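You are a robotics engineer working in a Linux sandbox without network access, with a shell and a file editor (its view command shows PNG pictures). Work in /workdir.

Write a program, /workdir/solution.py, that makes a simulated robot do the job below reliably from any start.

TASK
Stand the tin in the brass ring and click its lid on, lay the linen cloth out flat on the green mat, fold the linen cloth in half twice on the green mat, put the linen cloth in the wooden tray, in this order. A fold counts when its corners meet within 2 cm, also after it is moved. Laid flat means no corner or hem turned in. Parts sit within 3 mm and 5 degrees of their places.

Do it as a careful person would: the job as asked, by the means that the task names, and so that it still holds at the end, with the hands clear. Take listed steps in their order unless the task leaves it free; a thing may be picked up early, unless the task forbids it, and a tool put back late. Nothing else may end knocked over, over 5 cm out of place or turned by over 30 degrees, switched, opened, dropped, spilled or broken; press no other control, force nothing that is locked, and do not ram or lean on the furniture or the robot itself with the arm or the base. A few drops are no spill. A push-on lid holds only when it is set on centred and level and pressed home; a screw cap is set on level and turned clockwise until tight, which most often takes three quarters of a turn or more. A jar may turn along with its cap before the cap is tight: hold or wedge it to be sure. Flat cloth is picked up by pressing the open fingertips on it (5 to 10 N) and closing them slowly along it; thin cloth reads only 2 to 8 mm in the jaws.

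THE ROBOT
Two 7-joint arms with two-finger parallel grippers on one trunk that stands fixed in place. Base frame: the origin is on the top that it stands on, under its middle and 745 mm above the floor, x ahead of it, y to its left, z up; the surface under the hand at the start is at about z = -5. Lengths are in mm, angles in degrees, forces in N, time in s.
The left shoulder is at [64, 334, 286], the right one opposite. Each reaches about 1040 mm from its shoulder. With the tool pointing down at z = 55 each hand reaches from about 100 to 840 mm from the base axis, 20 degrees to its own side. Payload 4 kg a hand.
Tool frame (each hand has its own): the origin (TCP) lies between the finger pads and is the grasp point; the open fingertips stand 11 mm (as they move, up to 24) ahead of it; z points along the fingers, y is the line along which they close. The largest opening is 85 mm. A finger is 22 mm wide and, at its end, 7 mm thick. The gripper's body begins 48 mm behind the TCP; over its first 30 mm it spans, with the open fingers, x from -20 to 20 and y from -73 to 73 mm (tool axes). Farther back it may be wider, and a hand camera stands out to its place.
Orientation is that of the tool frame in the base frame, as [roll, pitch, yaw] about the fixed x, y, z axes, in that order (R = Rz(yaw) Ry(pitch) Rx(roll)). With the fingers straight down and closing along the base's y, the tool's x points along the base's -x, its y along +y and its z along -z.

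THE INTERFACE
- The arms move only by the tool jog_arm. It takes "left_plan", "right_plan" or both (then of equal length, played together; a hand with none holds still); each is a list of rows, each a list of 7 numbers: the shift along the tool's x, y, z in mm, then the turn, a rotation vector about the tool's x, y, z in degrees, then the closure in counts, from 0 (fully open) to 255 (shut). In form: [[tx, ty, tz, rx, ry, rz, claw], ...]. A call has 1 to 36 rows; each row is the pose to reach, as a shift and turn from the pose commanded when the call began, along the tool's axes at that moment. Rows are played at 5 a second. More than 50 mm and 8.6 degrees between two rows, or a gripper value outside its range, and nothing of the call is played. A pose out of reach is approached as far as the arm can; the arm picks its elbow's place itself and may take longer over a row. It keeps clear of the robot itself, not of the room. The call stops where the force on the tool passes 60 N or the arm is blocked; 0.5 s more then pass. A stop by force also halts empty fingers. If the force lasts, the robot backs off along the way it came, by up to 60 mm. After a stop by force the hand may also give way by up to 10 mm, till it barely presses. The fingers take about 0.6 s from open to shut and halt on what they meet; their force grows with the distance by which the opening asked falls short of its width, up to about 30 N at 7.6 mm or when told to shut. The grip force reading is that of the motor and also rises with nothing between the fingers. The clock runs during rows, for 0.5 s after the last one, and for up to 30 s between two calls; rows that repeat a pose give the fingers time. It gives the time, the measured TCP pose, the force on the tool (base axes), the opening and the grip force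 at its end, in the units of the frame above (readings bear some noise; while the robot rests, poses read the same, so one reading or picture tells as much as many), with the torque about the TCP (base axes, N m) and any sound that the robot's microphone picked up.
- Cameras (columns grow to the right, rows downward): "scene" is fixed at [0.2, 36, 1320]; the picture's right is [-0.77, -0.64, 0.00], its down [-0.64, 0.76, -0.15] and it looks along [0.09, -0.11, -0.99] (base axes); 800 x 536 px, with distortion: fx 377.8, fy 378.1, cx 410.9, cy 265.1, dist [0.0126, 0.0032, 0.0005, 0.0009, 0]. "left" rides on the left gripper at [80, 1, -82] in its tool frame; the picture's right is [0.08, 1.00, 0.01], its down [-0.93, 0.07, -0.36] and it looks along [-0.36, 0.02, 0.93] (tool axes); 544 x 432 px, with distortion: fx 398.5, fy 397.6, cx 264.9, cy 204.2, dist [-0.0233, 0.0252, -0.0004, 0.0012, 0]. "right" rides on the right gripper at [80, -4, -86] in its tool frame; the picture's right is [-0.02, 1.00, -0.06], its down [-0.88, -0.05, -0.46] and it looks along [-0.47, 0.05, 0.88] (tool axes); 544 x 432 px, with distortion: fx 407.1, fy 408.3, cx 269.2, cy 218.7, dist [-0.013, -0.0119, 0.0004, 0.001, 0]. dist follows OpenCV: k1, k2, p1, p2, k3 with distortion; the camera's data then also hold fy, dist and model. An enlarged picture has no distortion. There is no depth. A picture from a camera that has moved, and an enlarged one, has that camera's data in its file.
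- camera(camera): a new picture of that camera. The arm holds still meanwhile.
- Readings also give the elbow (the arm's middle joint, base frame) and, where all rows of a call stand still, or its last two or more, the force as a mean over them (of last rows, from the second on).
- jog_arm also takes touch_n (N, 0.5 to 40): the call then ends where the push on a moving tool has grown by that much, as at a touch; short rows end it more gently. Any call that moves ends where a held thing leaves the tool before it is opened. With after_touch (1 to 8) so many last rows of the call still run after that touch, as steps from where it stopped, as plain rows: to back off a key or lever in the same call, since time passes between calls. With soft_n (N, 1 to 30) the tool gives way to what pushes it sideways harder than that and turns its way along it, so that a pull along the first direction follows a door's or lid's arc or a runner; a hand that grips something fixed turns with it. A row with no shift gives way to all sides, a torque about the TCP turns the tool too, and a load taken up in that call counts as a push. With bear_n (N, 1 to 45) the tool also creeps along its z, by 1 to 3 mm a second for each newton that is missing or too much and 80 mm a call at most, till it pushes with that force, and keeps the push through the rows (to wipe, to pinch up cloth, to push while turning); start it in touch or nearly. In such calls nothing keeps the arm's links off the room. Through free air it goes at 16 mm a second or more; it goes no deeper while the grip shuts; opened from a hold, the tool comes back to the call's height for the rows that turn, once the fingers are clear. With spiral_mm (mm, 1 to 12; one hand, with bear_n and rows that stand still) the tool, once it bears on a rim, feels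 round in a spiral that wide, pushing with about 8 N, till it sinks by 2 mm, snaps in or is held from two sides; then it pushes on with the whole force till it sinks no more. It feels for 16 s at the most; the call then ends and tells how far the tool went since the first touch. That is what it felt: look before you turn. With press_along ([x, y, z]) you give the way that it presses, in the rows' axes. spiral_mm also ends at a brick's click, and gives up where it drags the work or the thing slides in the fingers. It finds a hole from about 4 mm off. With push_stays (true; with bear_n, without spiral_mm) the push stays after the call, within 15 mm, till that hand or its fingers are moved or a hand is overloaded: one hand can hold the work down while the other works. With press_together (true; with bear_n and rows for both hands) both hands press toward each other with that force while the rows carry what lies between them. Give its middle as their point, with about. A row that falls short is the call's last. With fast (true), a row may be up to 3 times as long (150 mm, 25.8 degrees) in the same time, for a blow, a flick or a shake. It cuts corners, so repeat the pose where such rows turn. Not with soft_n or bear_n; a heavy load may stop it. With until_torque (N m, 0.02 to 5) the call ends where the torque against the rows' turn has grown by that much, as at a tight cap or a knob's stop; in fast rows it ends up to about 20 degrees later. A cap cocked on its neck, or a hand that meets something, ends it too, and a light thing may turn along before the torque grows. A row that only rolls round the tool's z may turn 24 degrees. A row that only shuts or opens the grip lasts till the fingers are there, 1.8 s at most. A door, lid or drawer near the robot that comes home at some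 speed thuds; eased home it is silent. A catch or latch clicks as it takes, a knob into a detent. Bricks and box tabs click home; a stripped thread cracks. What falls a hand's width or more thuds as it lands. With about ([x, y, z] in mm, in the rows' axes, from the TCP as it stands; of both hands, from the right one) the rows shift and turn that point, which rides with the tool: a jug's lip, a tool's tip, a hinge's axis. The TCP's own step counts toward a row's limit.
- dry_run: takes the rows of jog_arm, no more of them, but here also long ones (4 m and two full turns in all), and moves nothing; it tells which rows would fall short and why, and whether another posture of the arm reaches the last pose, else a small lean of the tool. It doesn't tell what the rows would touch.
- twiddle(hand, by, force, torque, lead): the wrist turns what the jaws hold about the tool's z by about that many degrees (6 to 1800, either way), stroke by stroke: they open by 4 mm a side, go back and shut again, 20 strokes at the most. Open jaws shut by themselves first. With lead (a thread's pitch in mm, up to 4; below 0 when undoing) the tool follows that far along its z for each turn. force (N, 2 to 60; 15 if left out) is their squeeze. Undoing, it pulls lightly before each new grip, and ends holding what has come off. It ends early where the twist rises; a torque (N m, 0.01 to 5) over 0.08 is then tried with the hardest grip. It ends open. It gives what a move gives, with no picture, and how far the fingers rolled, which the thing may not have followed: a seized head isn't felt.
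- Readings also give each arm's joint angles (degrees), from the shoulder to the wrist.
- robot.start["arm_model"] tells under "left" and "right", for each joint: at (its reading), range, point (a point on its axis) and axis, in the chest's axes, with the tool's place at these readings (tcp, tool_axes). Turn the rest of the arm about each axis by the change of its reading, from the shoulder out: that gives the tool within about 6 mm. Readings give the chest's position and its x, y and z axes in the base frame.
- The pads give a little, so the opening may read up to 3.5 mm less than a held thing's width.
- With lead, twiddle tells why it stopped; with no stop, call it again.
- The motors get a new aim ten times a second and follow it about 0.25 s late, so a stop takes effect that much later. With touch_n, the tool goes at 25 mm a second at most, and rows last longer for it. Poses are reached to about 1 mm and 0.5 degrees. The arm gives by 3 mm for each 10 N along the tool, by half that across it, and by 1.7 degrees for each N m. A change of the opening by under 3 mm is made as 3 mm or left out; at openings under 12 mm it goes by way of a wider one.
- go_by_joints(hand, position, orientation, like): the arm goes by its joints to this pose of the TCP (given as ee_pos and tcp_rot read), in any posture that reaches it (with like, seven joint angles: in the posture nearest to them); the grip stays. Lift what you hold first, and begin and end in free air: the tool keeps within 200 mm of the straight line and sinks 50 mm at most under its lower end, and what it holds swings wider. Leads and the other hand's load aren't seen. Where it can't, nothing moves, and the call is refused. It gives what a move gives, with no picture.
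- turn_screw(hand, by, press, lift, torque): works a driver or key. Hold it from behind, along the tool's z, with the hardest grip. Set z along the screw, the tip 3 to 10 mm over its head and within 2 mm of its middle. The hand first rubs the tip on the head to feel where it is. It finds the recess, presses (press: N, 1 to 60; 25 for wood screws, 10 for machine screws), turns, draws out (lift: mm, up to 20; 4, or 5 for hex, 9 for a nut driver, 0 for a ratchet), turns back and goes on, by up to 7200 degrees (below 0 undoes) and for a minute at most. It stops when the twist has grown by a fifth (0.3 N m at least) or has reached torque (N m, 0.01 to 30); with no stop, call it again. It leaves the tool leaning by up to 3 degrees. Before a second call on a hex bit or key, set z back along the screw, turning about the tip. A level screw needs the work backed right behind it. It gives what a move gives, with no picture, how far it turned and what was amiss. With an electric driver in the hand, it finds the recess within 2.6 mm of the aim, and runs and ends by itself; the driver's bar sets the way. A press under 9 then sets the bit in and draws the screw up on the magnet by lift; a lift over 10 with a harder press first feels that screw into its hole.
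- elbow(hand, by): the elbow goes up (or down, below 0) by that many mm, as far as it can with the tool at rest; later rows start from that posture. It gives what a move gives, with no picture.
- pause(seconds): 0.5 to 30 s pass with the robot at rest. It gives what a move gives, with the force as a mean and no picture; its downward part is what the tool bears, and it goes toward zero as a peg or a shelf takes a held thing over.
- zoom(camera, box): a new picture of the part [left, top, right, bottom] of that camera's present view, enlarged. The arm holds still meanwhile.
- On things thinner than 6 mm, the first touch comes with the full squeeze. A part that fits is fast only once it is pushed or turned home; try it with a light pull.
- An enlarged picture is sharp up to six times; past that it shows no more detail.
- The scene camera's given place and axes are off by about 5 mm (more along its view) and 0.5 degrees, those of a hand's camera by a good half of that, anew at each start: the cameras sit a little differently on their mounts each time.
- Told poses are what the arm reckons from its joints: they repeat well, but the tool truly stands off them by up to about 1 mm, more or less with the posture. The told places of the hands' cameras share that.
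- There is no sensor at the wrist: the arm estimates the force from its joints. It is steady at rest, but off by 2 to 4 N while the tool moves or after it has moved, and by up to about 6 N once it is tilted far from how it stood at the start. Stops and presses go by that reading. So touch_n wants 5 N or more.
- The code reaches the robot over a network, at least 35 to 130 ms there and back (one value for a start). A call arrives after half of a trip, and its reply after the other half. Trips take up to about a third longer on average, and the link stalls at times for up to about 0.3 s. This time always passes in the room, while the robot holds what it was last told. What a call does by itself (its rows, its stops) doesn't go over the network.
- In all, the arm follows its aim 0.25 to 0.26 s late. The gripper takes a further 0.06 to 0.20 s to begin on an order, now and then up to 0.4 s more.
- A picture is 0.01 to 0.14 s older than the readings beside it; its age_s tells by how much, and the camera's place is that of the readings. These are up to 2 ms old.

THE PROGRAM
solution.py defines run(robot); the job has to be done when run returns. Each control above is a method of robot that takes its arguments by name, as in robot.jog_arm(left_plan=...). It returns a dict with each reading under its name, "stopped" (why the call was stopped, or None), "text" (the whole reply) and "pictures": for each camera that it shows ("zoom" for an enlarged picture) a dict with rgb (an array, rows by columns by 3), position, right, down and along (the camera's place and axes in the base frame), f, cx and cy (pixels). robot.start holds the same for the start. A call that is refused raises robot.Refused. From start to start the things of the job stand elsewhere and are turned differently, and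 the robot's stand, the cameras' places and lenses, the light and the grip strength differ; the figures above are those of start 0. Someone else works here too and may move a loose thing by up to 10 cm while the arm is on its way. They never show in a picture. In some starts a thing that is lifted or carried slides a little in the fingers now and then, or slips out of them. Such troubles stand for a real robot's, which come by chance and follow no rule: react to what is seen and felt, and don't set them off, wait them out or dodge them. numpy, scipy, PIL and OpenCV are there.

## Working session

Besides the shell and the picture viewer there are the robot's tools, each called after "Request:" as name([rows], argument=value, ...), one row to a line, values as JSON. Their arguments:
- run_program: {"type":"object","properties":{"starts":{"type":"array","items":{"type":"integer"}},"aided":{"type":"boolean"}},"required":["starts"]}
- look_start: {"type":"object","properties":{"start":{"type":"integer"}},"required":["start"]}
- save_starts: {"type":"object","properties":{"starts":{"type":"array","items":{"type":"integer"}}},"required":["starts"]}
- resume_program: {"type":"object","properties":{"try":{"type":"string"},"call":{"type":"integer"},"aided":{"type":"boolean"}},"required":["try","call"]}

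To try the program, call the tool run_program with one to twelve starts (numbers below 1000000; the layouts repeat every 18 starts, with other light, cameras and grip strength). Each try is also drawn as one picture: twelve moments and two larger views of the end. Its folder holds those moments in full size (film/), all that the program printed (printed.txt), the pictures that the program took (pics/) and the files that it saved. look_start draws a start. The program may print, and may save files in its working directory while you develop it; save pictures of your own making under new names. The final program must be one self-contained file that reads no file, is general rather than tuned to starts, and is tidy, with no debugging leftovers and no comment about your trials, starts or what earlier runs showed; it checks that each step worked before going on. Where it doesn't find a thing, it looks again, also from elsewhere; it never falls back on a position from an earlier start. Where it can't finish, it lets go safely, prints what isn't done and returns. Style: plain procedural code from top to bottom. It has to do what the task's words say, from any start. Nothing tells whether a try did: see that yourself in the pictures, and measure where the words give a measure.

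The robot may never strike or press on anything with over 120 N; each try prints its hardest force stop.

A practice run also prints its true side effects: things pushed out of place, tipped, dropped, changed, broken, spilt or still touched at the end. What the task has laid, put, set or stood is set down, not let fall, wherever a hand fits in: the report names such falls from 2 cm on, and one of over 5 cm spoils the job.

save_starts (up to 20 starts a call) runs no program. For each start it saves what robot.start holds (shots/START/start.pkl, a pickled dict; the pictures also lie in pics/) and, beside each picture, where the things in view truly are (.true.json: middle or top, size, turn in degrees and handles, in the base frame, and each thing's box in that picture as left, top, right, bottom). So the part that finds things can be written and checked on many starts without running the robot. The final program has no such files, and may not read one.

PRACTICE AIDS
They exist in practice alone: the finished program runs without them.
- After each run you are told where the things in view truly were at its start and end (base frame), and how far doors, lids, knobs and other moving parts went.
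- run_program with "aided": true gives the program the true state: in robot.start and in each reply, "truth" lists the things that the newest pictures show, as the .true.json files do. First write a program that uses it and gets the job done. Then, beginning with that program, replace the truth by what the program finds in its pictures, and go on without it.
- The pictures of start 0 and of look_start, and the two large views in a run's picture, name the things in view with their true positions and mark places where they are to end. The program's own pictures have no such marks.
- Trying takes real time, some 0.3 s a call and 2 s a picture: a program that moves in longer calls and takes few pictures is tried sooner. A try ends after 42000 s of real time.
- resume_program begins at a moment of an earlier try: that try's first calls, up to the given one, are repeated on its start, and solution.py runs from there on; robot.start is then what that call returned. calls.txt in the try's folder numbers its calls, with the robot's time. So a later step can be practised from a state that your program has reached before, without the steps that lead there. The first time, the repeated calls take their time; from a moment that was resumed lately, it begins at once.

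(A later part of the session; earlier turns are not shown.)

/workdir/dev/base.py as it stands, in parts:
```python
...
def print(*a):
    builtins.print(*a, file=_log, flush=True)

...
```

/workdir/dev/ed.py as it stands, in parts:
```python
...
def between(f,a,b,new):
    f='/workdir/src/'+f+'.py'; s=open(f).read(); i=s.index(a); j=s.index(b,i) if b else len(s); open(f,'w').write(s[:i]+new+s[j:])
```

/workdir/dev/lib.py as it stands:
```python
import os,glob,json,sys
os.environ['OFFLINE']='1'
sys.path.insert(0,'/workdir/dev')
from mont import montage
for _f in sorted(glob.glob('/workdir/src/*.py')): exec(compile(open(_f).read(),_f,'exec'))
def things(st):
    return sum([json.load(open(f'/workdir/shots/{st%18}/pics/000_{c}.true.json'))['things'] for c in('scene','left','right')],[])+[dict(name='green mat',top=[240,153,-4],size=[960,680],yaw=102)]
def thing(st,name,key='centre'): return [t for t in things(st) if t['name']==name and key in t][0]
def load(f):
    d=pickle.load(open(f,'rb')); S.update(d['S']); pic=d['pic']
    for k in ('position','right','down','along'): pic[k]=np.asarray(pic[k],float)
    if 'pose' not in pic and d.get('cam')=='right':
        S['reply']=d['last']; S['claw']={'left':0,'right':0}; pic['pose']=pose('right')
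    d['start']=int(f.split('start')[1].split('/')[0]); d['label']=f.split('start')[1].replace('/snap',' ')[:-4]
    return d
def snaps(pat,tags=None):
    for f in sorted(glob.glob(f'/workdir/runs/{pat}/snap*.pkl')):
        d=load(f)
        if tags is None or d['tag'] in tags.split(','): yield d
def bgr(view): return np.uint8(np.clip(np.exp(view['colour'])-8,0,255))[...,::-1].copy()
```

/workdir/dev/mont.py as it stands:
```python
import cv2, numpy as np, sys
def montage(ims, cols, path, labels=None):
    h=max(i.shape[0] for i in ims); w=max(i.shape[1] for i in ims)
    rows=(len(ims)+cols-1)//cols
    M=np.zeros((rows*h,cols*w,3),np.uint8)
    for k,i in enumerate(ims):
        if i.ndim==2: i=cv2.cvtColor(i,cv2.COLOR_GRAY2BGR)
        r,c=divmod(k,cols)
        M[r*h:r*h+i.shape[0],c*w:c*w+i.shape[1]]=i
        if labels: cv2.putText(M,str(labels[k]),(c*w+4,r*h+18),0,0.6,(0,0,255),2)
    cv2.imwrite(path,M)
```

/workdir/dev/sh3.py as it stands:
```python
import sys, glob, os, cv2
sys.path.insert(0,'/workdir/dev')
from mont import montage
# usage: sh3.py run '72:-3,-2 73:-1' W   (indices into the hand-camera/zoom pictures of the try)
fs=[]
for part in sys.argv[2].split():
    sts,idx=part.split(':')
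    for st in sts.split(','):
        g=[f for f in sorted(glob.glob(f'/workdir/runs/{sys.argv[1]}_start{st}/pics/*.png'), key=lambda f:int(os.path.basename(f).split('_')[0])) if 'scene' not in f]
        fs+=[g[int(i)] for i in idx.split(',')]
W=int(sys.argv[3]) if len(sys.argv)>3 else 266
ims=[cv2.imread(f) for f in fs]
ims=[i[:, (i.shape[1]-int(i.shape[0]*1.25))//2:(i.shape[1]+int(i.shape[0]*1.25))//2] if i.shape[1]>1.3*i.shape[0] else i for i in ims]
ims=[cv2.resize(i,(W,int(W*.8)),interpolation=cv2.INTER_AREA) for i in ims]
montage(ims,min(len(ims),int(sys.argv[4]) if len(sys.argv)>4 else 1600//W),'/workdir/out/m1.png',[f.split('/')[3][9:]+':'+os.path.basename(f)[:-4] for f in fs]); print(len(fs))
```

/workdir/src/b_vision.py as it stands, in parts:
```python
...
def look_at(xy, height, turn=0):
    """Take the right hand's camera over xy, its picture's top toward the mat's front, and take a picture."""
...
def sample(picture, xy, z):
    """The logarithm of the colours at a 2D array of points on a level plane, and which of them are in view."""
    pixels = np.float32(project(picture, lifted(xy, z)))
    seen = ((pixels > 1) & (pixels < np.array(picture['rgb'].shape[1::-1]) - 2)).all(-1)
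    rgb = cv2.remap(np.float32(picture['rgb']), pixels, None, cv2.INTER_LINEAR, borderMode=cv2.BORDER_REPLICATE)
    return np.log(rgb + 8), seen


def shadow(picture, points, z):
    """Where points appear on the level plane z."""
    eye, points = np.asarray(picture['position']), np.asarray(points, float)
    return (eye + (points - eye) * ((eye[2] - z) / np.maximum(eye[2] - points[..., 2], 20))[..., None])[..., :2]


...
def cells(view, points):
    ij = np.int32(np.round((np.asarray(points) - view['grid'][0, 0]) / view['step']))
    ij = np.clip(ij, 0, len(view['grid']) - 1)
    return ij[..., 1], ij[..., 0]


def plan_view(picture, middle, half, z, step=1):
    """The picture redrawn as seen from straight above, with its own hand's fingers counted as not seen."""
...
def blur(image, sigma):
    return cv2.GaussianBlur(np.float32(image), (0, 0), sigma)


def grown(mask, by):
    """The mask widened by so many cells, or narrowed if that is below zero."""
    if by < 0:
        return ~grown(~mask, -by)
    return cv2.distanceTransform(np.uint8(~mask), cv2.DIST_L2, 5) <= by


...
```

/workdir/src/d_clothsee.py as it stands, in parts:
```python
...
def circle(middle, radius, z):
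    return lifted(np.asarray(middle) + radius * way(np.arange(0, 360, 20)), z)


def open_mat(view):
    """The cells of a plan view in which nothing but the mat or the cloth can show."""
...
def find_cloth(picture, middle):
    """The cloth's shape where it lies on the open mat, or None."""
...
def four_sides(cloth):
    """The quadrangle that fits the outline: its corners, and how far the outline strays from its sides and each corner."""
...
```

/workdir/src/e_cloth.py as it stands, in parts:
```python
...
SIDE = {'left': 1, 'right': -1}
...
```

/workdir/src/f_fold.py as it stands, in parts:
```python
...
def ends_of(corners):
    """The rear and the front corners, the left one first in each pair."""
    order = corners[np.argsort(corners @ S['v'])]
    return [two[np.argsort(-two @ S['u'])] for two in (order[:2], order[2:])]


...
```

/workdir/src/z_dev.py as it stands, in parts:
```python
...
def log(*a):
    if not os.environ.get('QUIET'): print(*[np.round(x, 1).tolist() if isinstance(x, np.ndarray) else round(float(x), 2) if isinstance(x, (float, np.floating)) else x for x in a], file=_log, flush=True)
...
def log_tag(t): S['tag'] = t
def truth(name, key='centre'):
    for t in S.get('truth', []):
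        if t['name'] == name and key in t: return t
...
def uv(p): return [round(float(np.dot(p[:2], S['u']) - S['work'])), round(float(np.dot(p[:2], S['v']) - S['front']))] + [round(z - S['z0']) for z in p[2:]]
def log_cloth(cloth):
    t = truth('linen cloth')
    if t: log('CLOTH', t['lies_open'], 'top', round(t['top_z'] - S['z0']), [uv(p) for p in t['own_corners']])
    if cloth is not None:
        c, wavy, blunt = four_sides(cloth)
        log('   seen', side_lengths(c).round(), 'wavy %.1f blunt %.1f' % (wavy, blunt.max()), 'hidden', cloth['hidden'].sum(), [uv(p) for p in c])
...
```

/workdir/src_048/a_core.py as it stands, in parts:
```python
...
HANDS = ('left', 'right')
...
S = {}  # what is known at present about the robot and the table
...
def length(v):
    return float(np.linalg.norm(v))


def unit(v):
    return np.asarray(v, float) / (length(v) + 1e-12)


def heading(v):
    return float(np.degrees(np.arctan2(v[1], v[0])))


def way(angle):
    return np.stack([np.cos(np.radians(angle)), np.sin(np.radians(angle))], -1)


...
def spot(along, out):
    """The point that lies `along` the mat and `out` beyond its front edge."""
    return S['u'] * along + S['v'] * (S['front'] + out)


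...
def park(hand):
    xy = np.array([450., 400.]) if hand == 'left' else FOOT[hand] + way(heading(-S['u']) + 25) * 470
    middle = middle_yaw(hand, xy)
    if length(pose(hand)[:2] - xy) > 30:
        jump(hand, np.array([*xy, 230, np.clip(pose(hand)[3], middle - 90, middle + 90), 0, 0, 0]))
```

View /workdir/out/m1.png

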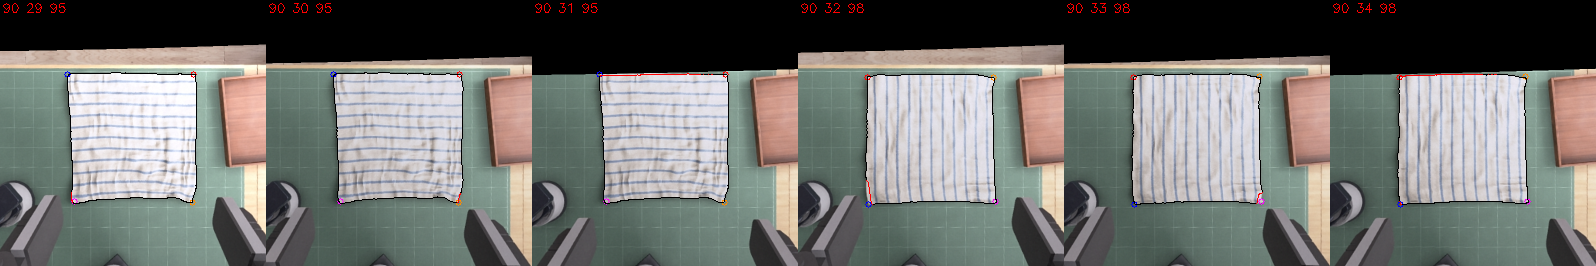

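```bash
cd /workdir/dev; cat > t13.py <<'E'
import os; os.environ['QUIET']='1'
from lib import *
import re
ims=[];lab=[]
for r in sorted(glob.glob('/workdir/runs/04[4-9]_*')+glob.glob('/workdir/runs/05[2-9]*')):
    if not os.path.exists(r+'/log.txt'): continue
    L=open(r+'/log.txt').read().split('\n'); last=None
    for i,l in enumerate(L):
        m=re.match(r'\s+snap (\d+) cloth',l)
        if m: last=int(m[1])
        if l.startswith('FOLD1') and last:
            try: d2=load(r+'/snap%02d.pkl'%(last+1)); T2=truth('linen cloth')
            except Exception: continue
            best=None
            for k in (last,last-1,last-2):
                try: d=load(r+'/snap%02d.pkl'%k)
                except Exception: break
                if k<last and call-d['call']>3: break
                call=d['call']
                c=find_cloth(d['pic'],spot(S['work'],-175))
                if best is None or c['hidden'].sum()<best['hidden'].sum(): best=c; T=truth('linen cloth')
            c=best; C,w,b=four_sides(c); P=np.array(T['own_corners']); Q=np.array(T2['own_corners'])
            D=np.linalg.norm(Q[:,None]-Q,axis=-1); gap=np.sort(D,1)[:,1]
            s=d['label'].split()[0]+' %d'%(100*T['lies_open'])
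            for name,dr in (('FR',S['v']-S['u']),('RR',-S['v']-S['u']),('FL',S['v']+S['u']),('RL',S['u']-S['v'])):
                k=np.argmax(P[:,:2]@dr); j=np.argmax(C@dr)
                tip=min(c['tips'],key=lambda t:length(t['at']-C[j]))
                s+=' | %s z%2d off%2d b%2d c%.2f'%(name,P[k,2]-S['z0'],length(P[k,:2]-C[j]),b[j],tip['corner'] if length(tip['at']-C[j])<25 else -1)
                if name[0]=='R': s+=' => G%2d'%gap[k]
            print(s)
E
python3 t13.py
```

```text
47 99 | FR z 0 off11 b 4 c0.88 | RR z16 off11 b 6 c0.32 => G18 | FL z 2 off 5 b 3 c0.95 | RL z 0 off 2 b-4 c0.78 => G 5
49 96 | FR z 0 off 9 b 2 c0.02 | RR z 7 off 9 b 2 c0.51 => G20 | FL z 1 off 3 b 2 c0.41 | RL z 2 off 3 b-2 c0.26 => G16
50 99 | FR z 0 off 9 b 3 c0.74 | RR z 5 off 2 b-2 c0.52 => G 6 | FL z 3 off 6 b 4 c0.68 | RL z 0 off 5 b-3 c0.69 => G 3
51 97 | FR z 2 off 8 b 4 c0.04 | RR z 2 off 7 b 1 c0.04 => G 4 | FL z 7 off 7 b 1 c0.72 | RL z 1 off 7 b 3 c0.57 => G 1
52 97 | FR z 0 off 5 b 1 c0.85 | RR z 3 off 3 b 0 c0.77 => G 7 | FL z 6 off10 b 6 c0.67 | RL z 0 off 5 b-3 c0.70 => G12
57 96 | FR z 7 off19 b 5 c0.19 | RR z 0 off 3 b-2 c0.76 => G33 | FL z 5 off10 b 4 c0.47 | RL z 0 off 9 b 5 c0.53 => G11
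60 100 | FR z 0 off 6 b 4 c0.00 | RR z 0 off 2 b-1 c0.57 => G 3 | FL z 0 off 6 b 1 c0.24 | RL z 0 off 3 b 0 c0.79 => G 4
63 100 | FR z 0 off 4 b 3 c0.64 | RR z 3 off 6 b 1 c0.79 => G 3 | FL z 0 off 6 b 3 c0.75 | RL z 0 off 1 b 0 c0.82 => G10
72 98 | FR z 0 off 6 b 2 c0.63 | RR z14 off 3 b 0 c0.76 => G18 | FL z 0 off 3 b 2 c0.80 | RL z 0 off 7 b 1 c-1.00 => G 5
73 95 | FR z 0 off11 b 6 c0.55 | RR z 0 off 4 b 0 c0.51 => G 6 | FL z 2 off 2 b 1 c0.87 | RL z 2 off 6 b 0 c0.91 => G10
75 97 | FR z 1 off 3 b 0 c0.94 | RR z 0 off 3 b 0 c0.08 => G10 | FL z 0 off 6 b 6 c0.74 | RL z 6 off 9 b 6 c0.39 => G 7
76 100 | FR z 0 off 8 b 5 c0.83 | RR z 0 off 2 b 0 c0.60 => G 9 | FL z 0 off 8 b 3 c0.84 | RL z 1 off 4 b 0 c0.49 => G14
80 99 | FR z 1 off 5 b 4 c0.44 | RR z 0 off 8 b 3 c0.53 => G 3 | FL z 2 off 4 b 0 c0.81 | RL z 0 off 5 b 0 c0.72 => G 6
82 100 | FR z 1 off 5 b 1 c0.01 | RR z 1 off 2 b-2 c0.51 => G 6 | FL z 1 off 7 b 4 c0.86 | RL z 2 off 3 b 2 c0.92 => G 6
87 94 | FR z 2 off 6 b 4 c0.51 | RR z 1 off 4 b 0 c0.55 => G 7 | FL z 4 off 5 b 2 c0.85 | RL z 1 off27 b 7 c0.11 => G13
88 99 | FR z 0 off 6 b 4 c0.79 | RR z 2 off 3 b 0 c0.66 => G 4 | FL z 6 off 7 b 7 c0.01 | RL z 0 off 1 b-2 c0.76 => G13
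89 100 | FR z 2 off 5 b 5 c0.48 | RR z 1 off 8 b 0 c0.50 => G 3 | FL z 1 off 6 b 2 c0.71 | RL z 2 off 2 b 0 c0.92 => G 6
101 100 | FR z 0 off 7 b 5 c0.63 | RR z 1 off 2 b 0 c0.93 => G 6 | FL z 1 off 4 b 0 c0.94 | RL z 0 off 1 b 1 c0.86 => G 5
102 98 | FR z 0 off10 b 4 c0.09 | RR z 1 off 2 b-2 c0.46 => G31 | FL z 0 off11 b 4 c0.42 | RL z 0 off10 b 5 c0.50 => G 4
107 99 | FR z 0 off 7 b 6 c0.33 | RR z 2 off11 b 6 c0.19 => G 8 | FL z 0 off 9 b 4 c0.46 | RL z 0 off 6 b 1 c0.56 => G 7
91 98 | FR z10 off 9 b 7 c0.30 | RR z 0 off 2 b 0 c0.80 => G 9 | FL z 0 off 5 b 2 c0.62 | RL z 0 off 5 b 0 c0.84 => G 8
92 95 | FR z 0 off11 b 0 c0.91 | RR z 2 off 4 b-3 c0.90 => G25 | FL z 8 off 7 b 6 c0.67 | RL z 0 off 6 b 0 c0.87 => G15
93 98 | FR z 0 off 4 b 0 c0.85 | RR z 0 off 2 b-1 c0.11 => G 4 | FL z 0 off 7 b 7 c0.79 | RL z 2 off 6 b 0 c0.94 => G 7
94 96 | FR z 3 off 8 b 4 c0.54 | RR z 0 off 5 b-4 c0.63 => G 5 | FL z 0 off10 b 5 c0.50 | RL z 2 off 3 b-1 c0.55 => G 9
95 96 | FR z 5 off 3 b 4 c0.64 | RR z 0 off 4 b-3 c0.87 => G 9 | FL z 0 off 8 b 4 c0.85 | RL z 7 off 1 b 0 c0.83 => G15
96 96 | FR z 2 off 7 b 3 c0.90 | RR z 0 off 4 b 0 c0.80 => G 5 | FL z 8 off 6 b 6 c0.43 | RL z 0 off 7 b 0 c0.93 => G12
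97 97 | FR z14 off21 b 8 c0.02 | RR z 3 off 3 b 2 c0.29 => G22 | FL z 0 off 5 b 0 c0.91 | RL z 3 off 9 b 6 c0.79 => G 9
99 96 | FR z 0 off 6 b 3 c0.71 | RR z 0 off 6 b 1 c0.57 => G 7 | FL z 7 off 9 b 7 c0.25 | RL z 0 off 5 b 0 c0.31 => G13
```

```bash
cd /workdir; python3 dev/sh3.py 052 '93:-11,-10,-9,-8,-7,-6,-5,-4,-3,-2,-1,-1 107:-21,-20,-19,-18,-17,-16,-15,-14,-13,-12,-11,-10' 400 4; grep -A22 "^FOLD1" runs/052_start93/log.txt | cut -c1-220
```

```text
24
FOLD1
  snap 28 cloth call 175 t 453.8
CLOTH 0.5 top 14 [[104, 31, 1], [106, -298, 0], [102, -298, 0], [100, 35, -4]]
   seen [296.0, 165.0, 294.0, 165.0] wavy 4.0 blunt 3.5 hidden 170 [[104, -4], [108, -300], [-57, -298], [-61, -4]]
NOTE excess [-2.0, -2.0] wavy 4 blunt 4 gap 7
tilts {'left': 60, 'right': 14} {'left': 14, 'right': 0}
under l t 467.9 rt 1063 call 179 [397.9, 212.1, 36.1, 152.6, -20.3, -57.6, 45.0] F [-0.4, -1.9, -0.3] w 69.8 0.0 J [-19, 61, -2, 104, -46, 69, 84]
under r t 467.9 rt 1063 call 179 [492.2, 124.7, 18.3, 144.6, -8.4, -11.6, 47.7] F [1.5, 0.5, 0.4] w 69.4 0.0 J [48, 73, 1, 34, 1, 87, -82]
CLOTH 0.5 top 16 [[102, 28, 16], [106, -298, 0], [102, -298, 0], [97, 34, 13]]
CLOTH 0.5 top 16 [[102, 28, 16], [106, -298, 0], [102, -298, 0], [97, 34, 13]]
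taken l t 471.2 rt 1082 call 182 [409.6, 232.0, 11.4, 152.8, -20.3, -58.4, 255.0] F [-2.6, -4.3, 6.0] w 2.0 39.7 J [-21, 66, -2, 99, -45, 71, 84]
taken r t 471.2 rt 1082 call 182 [498.0, 133.8, 23.5, 144.6, -7.9, -11.3, 255.0] F [0.3, 3.8, 2.0] w 4.7 10.3 J [48, 74, 1, 29, 0, 90, -83]
CLOTH 0.46 top 21 [[96, 38, 17], [94, -281, 0], [89, -283, 0], [96, 37, 16]]
CLOTH 0.46 top 21 [[96, 38, 17], [94, -281, 0], [89, -283, 0], [96, 37, 16]]
over l t 479.6 rt 1145 call 185 [228.9, -15.3, 29.4, 144.3, 11.5, -7.7, 255.0] F [-0.5, 2.5, 5.6] w 2.0 39.5 J [82, 35, 16, 130, -11, 4, -24]
over r t 479.6 rt 1145 call 185 [343.0, -75.3, 31.7, 144.0, 0.3, 0.2, 255.0] F [-0.4, 1.8, 10.1] w 4.3 39.9 J [42, 36, 0, 119, 0, 25, -78]
CLOTH 0.24 top 34 [[102, -270, 33], [93, -286, 1], [89, -284, 0], [101, -269, 34]]
CLOTH 0.24 top 34 [[102, -270, 33], [93, -286, 1], [89, -284, 0], [101, -269, 34]]
FOLD2 {'left': 0, 'right': 0}
  snap 29 cloth call 194 t 497.3
CLOTH 0.27 top 17 [[103, -302, 0], [92, -286, 1], [89, -285, 0], [105, -300, 1]]
   seen [170.0, 172.0, 180.0, 175.0] wavy 11.9 blunt 7.5 hidden 0 [[102, -132], [109, -303], [-63, -308], [-74, -128]]
NOTE excess [3.0, 4.0, 12.0, 8.0] wavy 12 blunt 8 gap 23
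```

View /workdir/out/m1.png

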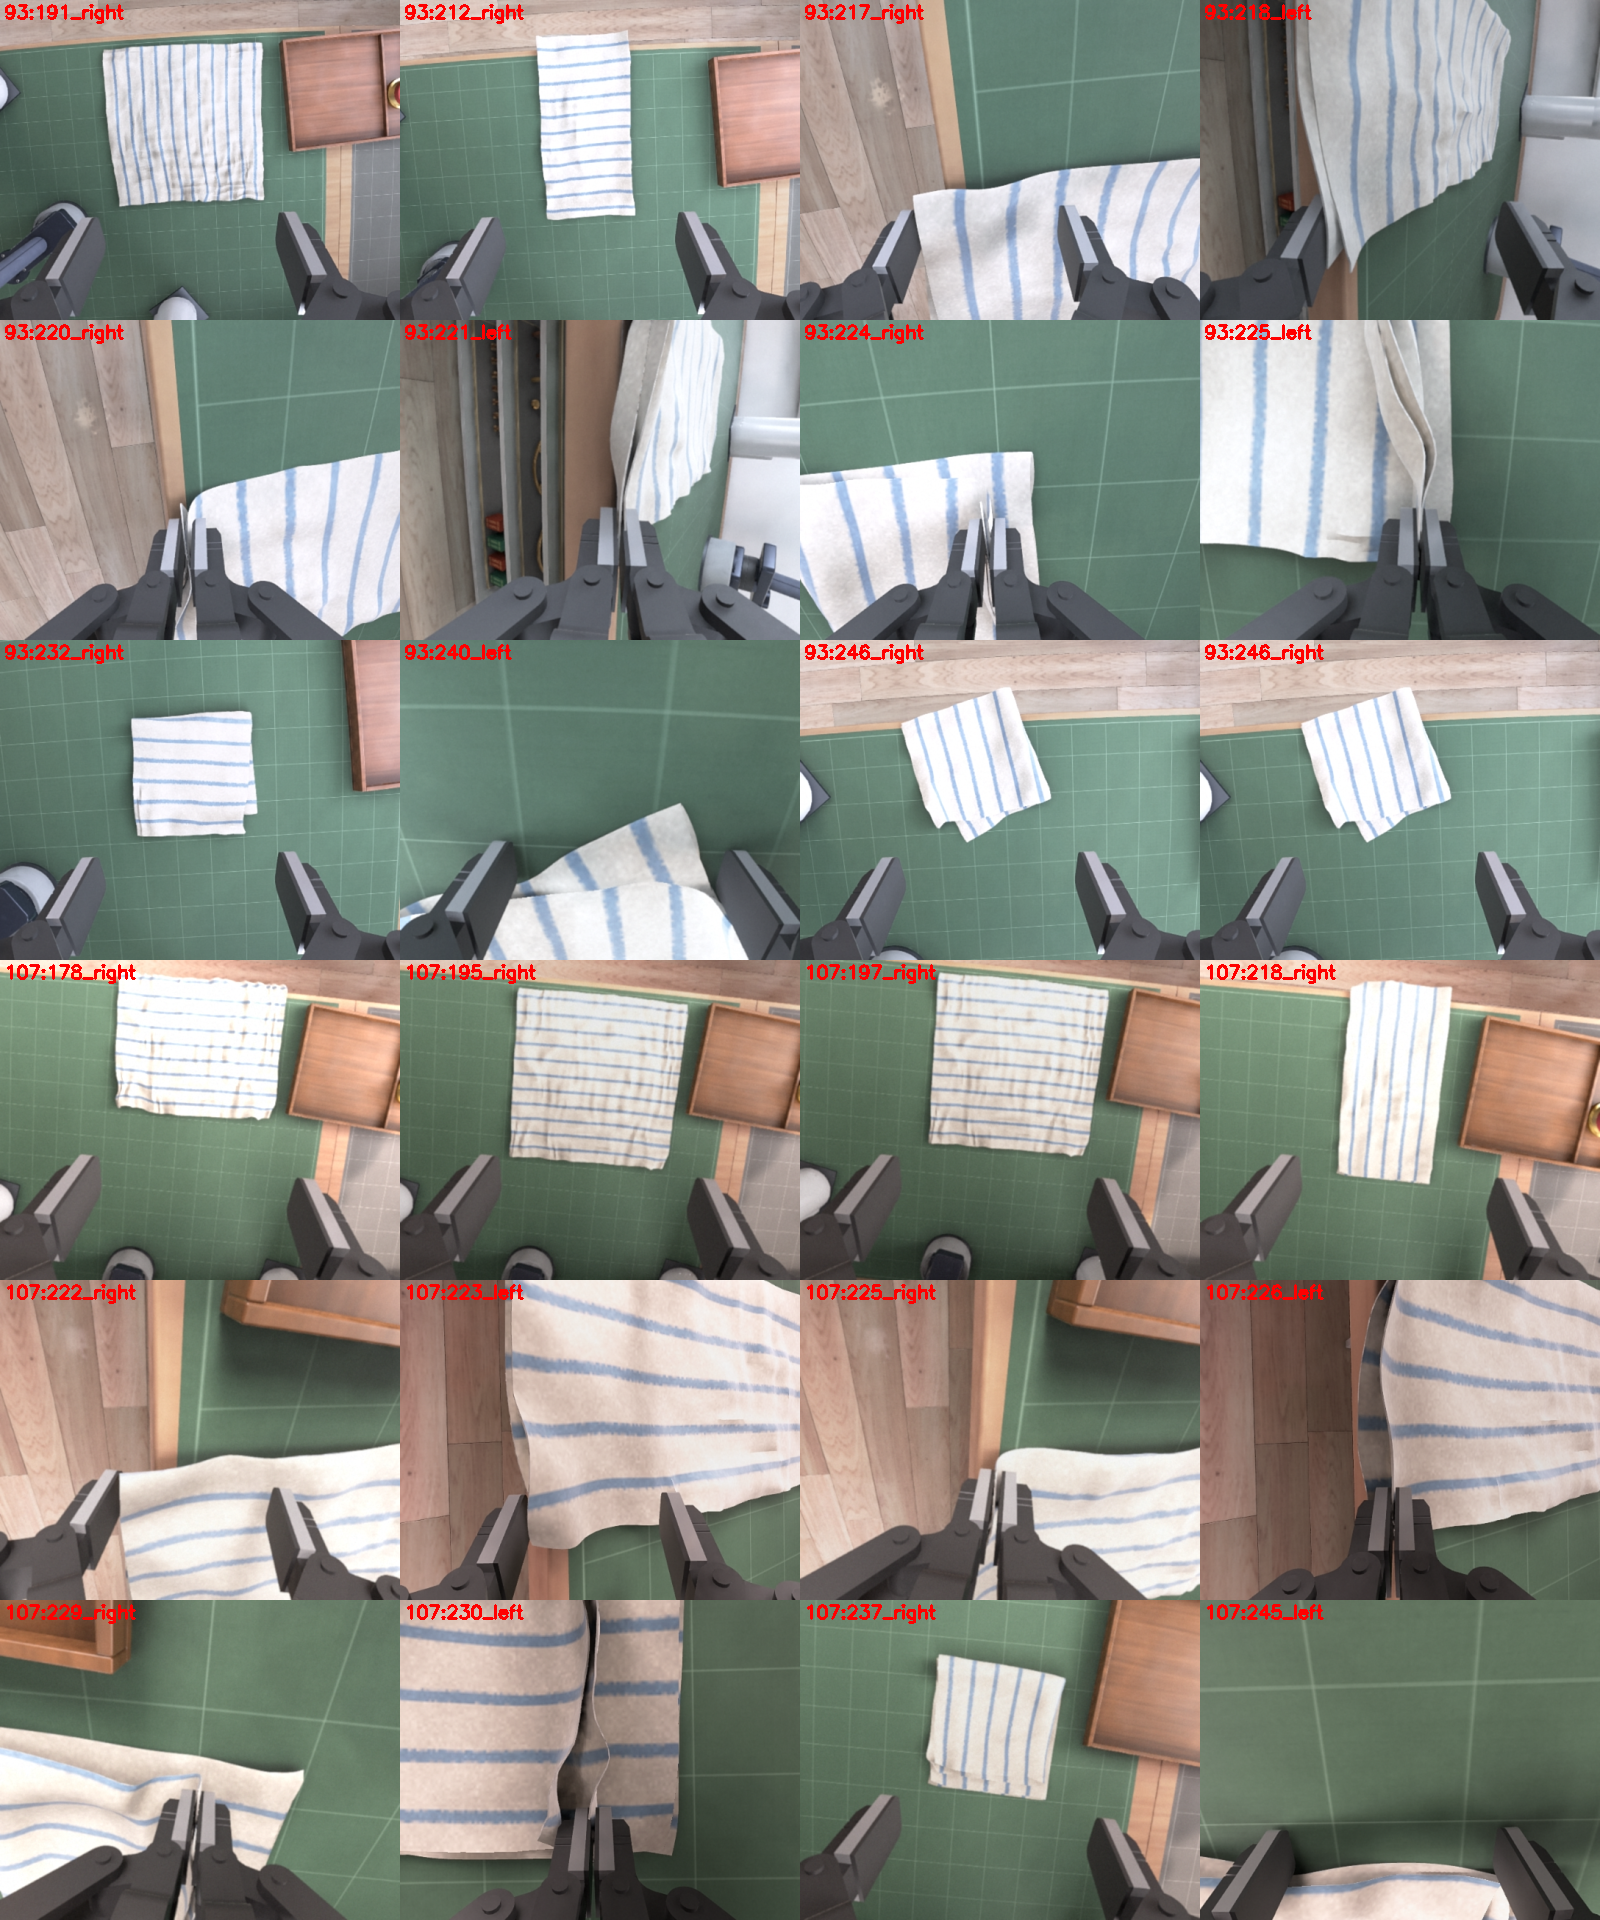

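```bash
cd /workdir/dev; cat folds.py | head -30; cat > lay.py <<'E'
import sys,glob,re,numpy as np
# signed layer offsets: L1 rear-bottom, L2 rear-top, L3 front-top, L4 front-bottom
rows=[]
for pat in sys.argv[1].split(','):
  for r in sorted(glob.glob(f'/workdir/runs/{pat}_*'),key=lambda r:int(r.split('start')[1])):
    last=None; want=None; order=None; s=''; info=''
    for l in open(r+'/log.txt'):
        if l.startswith('CLOTH'):
            P=np.array(eval(l[l.index('[['):]),float); op=float(l.split()[1])
            if want and order is not None:
                Q=P[order]; f=lambda d:'%3d,%3d'%(d[0],d[1]); G=np.linalg.norm(Q[:,None]-Q,axis=-1).max()
                if want=='FOLD1': s+=' | 1-2 %s 4-3 %s rear %4d front %d,%d'%(f(Q[0]-Q[1]),f(Q[3]-Q[2]),Q[:2,1].min(),Q[2,1],Q[3,1]); Q1=Q
                if want=='FOLD2': s+=' | %s moved %s F2 top-low %s 4-3 %s G%2d'%(info,f(Q[:2].mean(0)-Q1[:2].mean(0)),f(Q[2:].mean(0)-Q[:2].mean(0)),f(Q[3]-Q[2]),G)
                if want=='TRAY': s+=' | T G%2d'%G
                want=None
            last=P
        elif l.startswith('FOLD1'):
            if s: print(s)
            order=[np.argmax(last[:,:2]@d) for d in ([-1,1],[-1,-1],[1,-1],[1,1])]; s='%3s L%2d %3d'%(r.split('start')[1],int(r.split('start')[1])%18,op*100+.5); want='FOLD1'
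        elif l.startswith(('FOLD2','TRAY')): want=l.split()[0]
        elif l.startswith('tilts'): info='T'+'/'.join(re.findall(r': (\d+)',l)[:2])
    if s: print(s)
E
python3 lay.py 049,052; python3 geo3.py 2>&1 | tail -20 | cut -c1-200
```

```text
import sys,glob,re,json,numpy as np
# corners after each stage, relative to their mean (u,v)
for d in sorted(glob.glob('/workdir/runs/'+sys.argv[1]+'*')):
    L=open(d+'/log.txt').read().split('\n'); tag=None; out=[]
    for l in L:
        w=l.split(' ')
        if w[0] in ('FOLD1','FOLD2','TRAY','taken','over','pushed','hung','in'): tag=w[0]
        if w[0]=='taken': out.append('w'+l.split(' w ')[1].split()[0])
        if w[0]=='tilts': out.append('T'+'/'.join(re.findall(r'(-?\d+)',l)[:2]))
        if w[0]=='overhangs': out.append('OH'+str([round(float(x)) for x in re.findall(r'\((-?[\d.]+)\)',l)]))
        if w[0]=='MISHAP': out.append('MISHAP\n   '); tag=None
        if w[0]=='CLOTH' and tag:
            P=np.array(json.loads(l[l.index('[['):]))
            if tag=='FOLD1': order=np.lexsort((P[:,2],P[:,1]>-150))
            P=P[order]
            if len(sys.argv)<3 or tag in sys.argv[2].split(','): out.append(tag+' '+' '.join('%d,%d'%tuple(p[:2]) for p in P)+' |')
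            tag=None
    if out: print(d.split('start')[1],*out)
 72 L 0  98 | 1-2   4, -7 4-3  -4, -3 rear -302 front 33,30 | T60/25 moved  -1,  0 F2 top-low   0,-14 4-3  -3,  4 G18 | T G44
 73 L 1  95 | 1-2  -6, -1 4-3  -3, -9 rear -301 front 34,25 | T60/30 moved  -1,  0 F2 top-low   4, -4 4-3  -1, 17 G19
 75 L 3  97 | 1-2  -5, -9 4-3   5,  0 rear -304 front 31,31 | T60/14 moved   2, -5 F2 top-low  -5,  0 4-3   8,  5 G12 | T G11
 76 L 4 100 | 1-2  -2,  9 4-3 -12,  4 rear -305 front 29,33 | T60/33 moved   0,  0 F2 top-low -11,-17 4-3  -9,  1 G24
 80 L 8  99 | 1-2  -4,  0 4-3  -4,  5 rear -297 front 31,36 | T60/42 moved   0,  3 F2 top-low   0,-17 4-3  -2,  1 G19
 82 L10 100 | 1-2  -3,  5 4-3  -4,  3 rear -309 front 29,32 | T60/44 moved   0,  1 F2 top-low  -2,-11 4-3  -5, -1 G14 | T G12
 87 L15  94 | 1-2  -2, -5 4-3   3, 11 rear -302 front 16,27 | T60/22 moved  -1, -7 F2 top-low  -8, 11 4-3  10, -5 G23 | T G25
 88 L16  99 | 1-2  -3,  2 4-3  -8, -8 rear -304 front 30,22 | T60/37 moved  -1,  4 F2 top-low  -5,-13 4-3  -9,  7 G21
 89 L17 100 | 1-2  -3,  0 4-3  -6, -2 rear -302 front 32,30 | T37/16 moved   0,  0 F2 top-low  -3,-13 4-3  -7, 11 G20 | T G222
 91 L 1  98 | 1-2  -6,  6 4-3  -5,  2 rear -306 front 31,33 | T60/30 moved   1, -5 F2 top-low  -4, -1 4-3  -3,  1 G10 | T G11
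 92 L 2  95 | 1-2 -24, -7 4-3  -6,-12 rear -312 front 28,16
 93 L 3  98 | 1-2  -4,  0 4-3  -4,  4 rear -298 front 31,35 | T60/14 moved -13, 12 F2 top-low  13,-15 4-3   2,  2 G22
 94 L 4  96 | 1-2  -4,  3 4-3  -7,  4 rear -302 front 30,34 | T60/33 moved   0,  0 F2 top-low  -5,  2 4-3  -6,  1 G11 | T G 9
 95 L 5  96 | 1-2  -1,  9 4-3  -6, 10 rear -304 front 28,38 | T60/39 moved  -5,-14 F2 top-low   3, 10 4-3  -6,  1 G16 | T G20
 96 L 6  96 | 1-2   2,  6 4-3 -10,  3 rear -303 front 32,35 | T60/20 moved   0, -3 F2 top-low  -8,  7 4-3  -9,  0 G18 | T G19
 97 L 7  97 | 1-2 -17, 15 4-3  -5, -5 rear -303 front 30,25 | T60/35 moved   1, -3 F2 top-low   3,  0 4-3  -2, 19 G22 | T G31
 99 L 9  96 | 1-2  -5, -5 4-3  -5, -8 rear -293 front 35,27 | T60/34 moved   0, -1 F2 top-low  -7, -5 4-3  -6,  5 G19 | T G15
101 L11 100 | 1-2  -5,  4 4-3  -4,  0 rear -307 front 27,27 | T60/34 moved   1,  0 F2 top-low  -1, -2 4-3  -5,  3 G 9 | T G 9
102 L12  98 | 1-2 -28, 15 4-3  -5, -1 rear -299 front 31,30 | T60/44 moved  -2,  1 F2 top-low  11, -8 4-3  -3,  8 G33 | T G31
107 L17  99 | 1-2   5, -5 4-3  -7,  4 rear -301 front 21,25 | T34/16 moved   1, -1 F2 top-low  -5, 27 4-3  -2,  0 G32 | T G57
0 tilts,splays [([60, 25], [14, 0]), ([60, 27], [14, 0])] {}
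1 tilts,splays [([60, 30], [14, 0]), ([60, 30], [14, 0])] {}
2 tilts,splays [([60, 27], [14, 0]), ([60, 28], [19, 0])] {}
3 tilts,splays [([60, 14], [14, 0]), ([60, 14], [17, 3])] {('f1', 'l'): (2, ([154, -172, -13], [137, 0, 8, -18])), ('pu', 'l'): (10, ([148, -155, -23], [136, 0, 6, 76]))}
4 tilts,splays [([60, 33], [14, 0]), ([60, 34], [31, 0])] {}
5 tilts,splays [([60, 39], [14, 0]), ([60, 40], [30, 0])] {}
6 tilts,splays [([60, 20], [14, 0]), ([60, 20], [27, 13])] {}
7 tilts,splays [([60, 35], [14, 0]), ([60, 35], [14, 0])] {}
8 tilts,splays [([60, 42], [14, 0]), ([60, 42], [23, 0])] {}
9 tilts,splays [([60, 34], [14, 0]), ([60, 34], [26, 0])] {}
10 tilts,splays [([60, 45], [14, 0]), ([60, 44], [14, 0])] {}
11 tilts,splays [([60, 34], [14, 0]), ([60, 35], [21, 0])] {}
12 tilts,splays [([60, 44], [14, 0]), ([60, 44], [20, 0])] {}
13 tilts,splays [([60, 43], [14, 0]), ([60, 43], [22, 0])] {}
14 tilts,splays [([60, 38], [14, 0]), ([60, 39], [33, 0])] {}
15 tilts,splays [([60, 22], [14, 0]), ([60, 23], [14, 0])] {}
16 tilts,splays [([60, 37], [14, 0]), ([60, 38], [52, 0])] {}
17 tilts,splays [([35, 16], [25, -7]), ([55, 15], [44, -16])] {}
```

```bash
cd /workdir; rm -rf src_052; cp -r src src_052; cd dev; cat ed.py; cat > /tmp/e.py <<'E'
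from ed import sub, between
between('d_clothsee','def find_cloth(picture, middle):','    green = blur(','''def mat_view(picture, earlier=None):
    """A plan view of the place of work. A further picture only fills in what the earlier view did not show."""
    view = plan_view(picture, spot(S['work'], -175), 400, S['z0'] + 2)
    view['free'] = open_mat(view)
    if earlier is not None:
        cast = np.median((earlier['colour'] - view['colour'])[earlier['free'] & view['free']], axis=0)
        view['colour'] = np.where(earlier['free'][..., None], earlier['colour'], view['colour'] + cast)
        view['seen'], view['free'] = view['seen'] | earlier['seen'], view['free'] | earlier['free']
    return view


def find_cloth(view):
    """The cloth's shape where it lies on the open mat, or None."""
    free = view['free']
''')
between('d_clothsee','def look_at_cloth(aim, height):',None,'''def hem_beyond(picture, point, outward, reach):
    """How far beyond a point the cloth ends, going by the step in the blue light, in which its stripes hardly show."""
    along, out = np.arange(-12, 13.)[:, None, None], np.arange(-reach, reach, .5)
    colour, seen = sample(picture, point + along * way(heading(outward) + 90) + out[:, None] * outward, S['z0'] + 2)
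    return out[(ndimage.gaussian_filter1d(colour[..., 2], 3, axis=1, order=1) * seen).sum(0).argmin()]


def look_at_cloth(aim, height):
    """The cloth on the mat as seen from above, or None. If a part of it is out of view, look there too."""
    park('left')
    log_tag('cloth')
    cloth = None
    for _ in range(3):
        cloth = find_cloth(mat_view(look_at(aim, height), cloth))
        if cloth is None:
            break
        unseen = ~grown(cloth['seen'], -9)[cells(cloth, cloth['edge'])]
        if not unseen.any():
            break
        aim = aim + unit(cloth['edge'][unseen].mean(0) - aim) * 80
    log_cloth(cloth)
    return cloth


''')
E
python3 /tmp/e.py 2>&1 || (cp /tmp/e.py e.py; python3 e.py); cat >> lib.py <<'E'
_fc=find_cloth
def find_cloth(pic,middle=None): return _fc(pic if middle is None else mat_view(pic))
E
cat > t14.py <<'E'
import os; os.environ['QUIET']='1'
from lib import *
import re
for r in sorted(glob.glob('/workdir/runs/049_*')+glob.glob('/workdir/runs/05[2-9]*')):
    L=open(r+'/log.txt').read().split('\n'); want=None
    for i,l in enumerate(L):
        m=re.match(r'\s+snap (\d+) cloth',l)
        if m and want:
            d=load(r+'/snap%02d.pkl'%int(m[1])); T=truth('linen cloth'); P=np.array([uv(p) for p in T['own_corners']])
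            c=find_cloth(d['pic'],1); C,w,b=four_sides(c); rear,front=ends_of(C)
            oh=[20+hem_beyond(d['pic'],spot(k@S['u']-SIDE[h]*21,S['table edge']+20),S['v'],22) for h,k in zip(HANDS,front)]
            print(d['label'],want,oh,'true',sorted((P[:,1]-S['table edge']).round().tolist())[-2:],'z',P[:,2].min(),'by length',(rear@S['v']+S['side']-6-S['front']-S['table edge']).round() if want=='FOLD1' else '')
            want=None
        if l.startswith(('FOLD1','pushed')): want=l.split()[0]
E
python3 t14.py
```

```text
def sub(f, a, b, n=1):
    f='/workdir/src/'+f+'.py'; s=open(f).read(); assert s.count(a)>=1, (f,a); open(f,'w').write(s.replace(a,b,n))

def between(f,a,b,new):
    f='/workdir/src/'+f+'.py'; s=open(f).read(); i=s.index(a); j=s.index(b,i) if b else len(s); open(f,'w').write(s[:i]+new+s[j:])
Traceback (most recent call last):
  File "/tmp/e.py", line 1, in <module>
    from ed import sub, between
ModuleNotFoundError: No module named 'ed'
72 44 FOLD1 [np.float64(20.5), np.float64(22.5)] true [19.0, 22.0] z -5 by length [14. 14.]
72 46 pushed [np.float64(22.0), np.float64(30.0)] true [19.0, 21.0] z -8 by length 
73 34 FOLD1 [np.float64(22.5), np.float64(21.5)] true [16.0, 25.0] z -5 by length [15. 16.]
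73 36 pushed [np.float64(9.0), np.float64(26.0)] true [8.0, 8.0] z -2 by length 
75 31 FOLD1 [np.float64(19.5), np.float64(25.0)] true [20.0, 20.0] z 0 by length [14. 16.]
75 33 pushed [np.float64(22.0), np.float64(25.0)] true [19.0, 21.0] z -9 by length 
76 33 FOLD1 [np.float64(20.0), np.float64(20.5)] true [20.0, 24.0] z -14 by length [19. 20.]
76 35 pushed [np.float64(28.5), np.float64(35.5)] true [-11.0, -7.0] z 0 by length 
80 47 FOLD1 [np.float64(22.0), np.float64(21.0)] true [20.0, 25.0] z -9 by length [20. 16.]
80 49 pushed [np.float64(28.5), np.float64(6.5)] true [-45.0, -42.0] z 1 by length 
82 38 FOLD1 [np.float64(20.0), np.float64(19.5)] true [19.0, 22.0] z -4 by length [12. 18.]
82 40 pushed [np.float64(22.5), np.float64(27.5)] true [21.0, 22.0] z -13 by length 
87 33 FOLD1 [np.float64(27.0), np.float64(25.0)] true [6.0, 17.0] z -7 by length [14. 19.]
87 35 pushed [np.float64(24.0), np.float64(29.0)] true [19.0, 20.0] z -7 by length 
88 34 FOLD1 [np.float64(23.5), np.float64(18.0)] true [11.0, 19.0] z -14 by length [13. 17.]
88 36 pushed [np.float64(17.0), np.float64(11.0)] true [16.0, 17.0] z 1 by length 
89 32 FOLD1 [np.float64(21.0), np.float64(19.0)] true [19.0, 21.0] z -5 by length [14. 18.]
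89 34 pushed [np.float64(13.5), np.float64(13.0)] true [13.0, 14.0] z 0 by length 
101 34 FOLD1 [np.float64(17.0), np.float64(18.5)] true [17.0, 17.0] z -13 by length [15. 21.]
101 36 pushed [np.float64(23.0), np.float64(21.5)] true [25.0, 26.0] z -7 by length 
102 45 FOLD1 [np.float64(21.5), np.float64(26.5)] true [19.0, 20.0] z -3 by length [22. 14.]
102 47 pushed [np.float64(24.5), np.float64(26.5)] true [20.0, 21.0] z -4 by length 
107 30 FOLD1 [np.float64(17.0), np.float64(21.0)] true [10.0, 14.0] z -12 by length [20. 16.]
107 32 pushed [np.float64(15.0), np.float64(14.0)] true [14.0, 18.0] z -6 by length 
91 37 FOLD1 [np.float64(21.0), np.float64(23.5)] true [21.0, 23.0] z -8 by length [13. 20.]
91 39 pushed [np.float64(26.0), np.float64(25.0)] true [22.0, 24.0] z -16 by length 
92 38 FOLD1 [np.float64(15.0), np.float64(18.5)] true [7.0, 19.0] z -2 by length [ 4. 18.]
93 28 FOLD1 [np.float64(20.5), np.float64(20.5)] true [19.0, 23.0] z -4 by length [17. 19.]
93 30 pushed [np.float64(0.5), np.float64(36.5)] true [-8.0, -5.0] z 0 by length 
94 32 FOLD1 [np.float64(23.5), np.float64(22.0)] true [20.0, 24.0] z -4 by length [15. 20.]
94 34 pushed [np.float64(19.5), np.float64(25.5)] true [17.0, 19.0] z -10 by length 
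95 31 FOLD1 [np.float64(24.5), np.float64(19.5)] true [17.0, 27.0] z -2 by length [11. 17.]
95 33 pushed [np.float64(21.5), np.float64(26.5)] true [20.0, 24.0] z -12 by length 
96 34 FOLD1 [np.float64(18.0), np.float64(19.0)] true [20.0, 23.0] z -9 by length [13. 19.]
96 36 pushed [np.float64(18.0), np.float64(13.0)] true [18.0, 20.0] z -11 by length 
96 37 pushed [np.float64(21.0), np.float64(23.5)] true [20.0, 25.0] z -18 by length 
97 38 FOLD1 [np.float64(22.0), np.float64(25.0)] true [15.0, 20.0] z -6 by length [13. 18.]
97 40 pushed [np.float64(23.5), np.float64(30.0)] true [23.0, 23.0] z -10 by length 
99 30 FOLD1 [np.float64(24.0), np.float64(25.0)] true [17.0, 25.0] z -17 by length [23. 17.]
99 32 pushed [np.float64(24.0), np.float64(30.5)] true [24.0, 28.0] z -13 by length 
```

```bash
cd /workdir/dev; cat > stack.py <<'E'
import os; os.environ['QUIET']='1'
from lib import *
import re
ims=[]
for r in sum([sorted(glob.glob(f'/workdir/runs/{p}_*')) for p in sys.argv[1].split(',')],[]):
    L=open(r+'/log.txt').read().split('\n'); want=None
    for i,l in enumerate(L):
        m=re.match(r'\s+snap (\d+) ',l)
        if m and want:
            d=load(r+'/snap%02d.pkl'%int(m[1])); T=truth('linen cloth'); P=np.array(T['own_corners']); pic=d['pic']; z=S['z0']+(9 if want=='TRAY' else 3)
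            G=np.linalg.norm(P[:,None]-P,axis=-1).max()
            c=P.mean(0)[:2]-S['u']*25+S['v']*(25 if want=='FOLD2' else -25); t=np.linspace(-50,50,200)
            col,seen=sample(pic,c+t[None,:,None]*-S['u']+t[:,None,None]*-S['v'],z); im=np.exp(col)-8; top=np.percentile(im,90,axis=(0,1))
            im=np.uint8(np.clip((im/top-.6)/.42*255,0,255))[...,::-1].copy()
            for p in P:
                q=shadow(pic,p,z)-c; cv2.circle(im,(int(100-2*q@S['u']),int(100-2*q@S['v'])),2,(0,0,255),1)
            cv2.putText(im,d['label'].split()[0]+' %s G%d'%(want,G),(2,12),0,.42,(0,0,255),1); ims.append(im); want=None
        if l.startswith(('FOLD2','TRAY')): want=l.split()[0]
montage(ims,8,'/workdir/out/m1.png')
E
python3 stack.py 049,052
```

```text
(no output)
```

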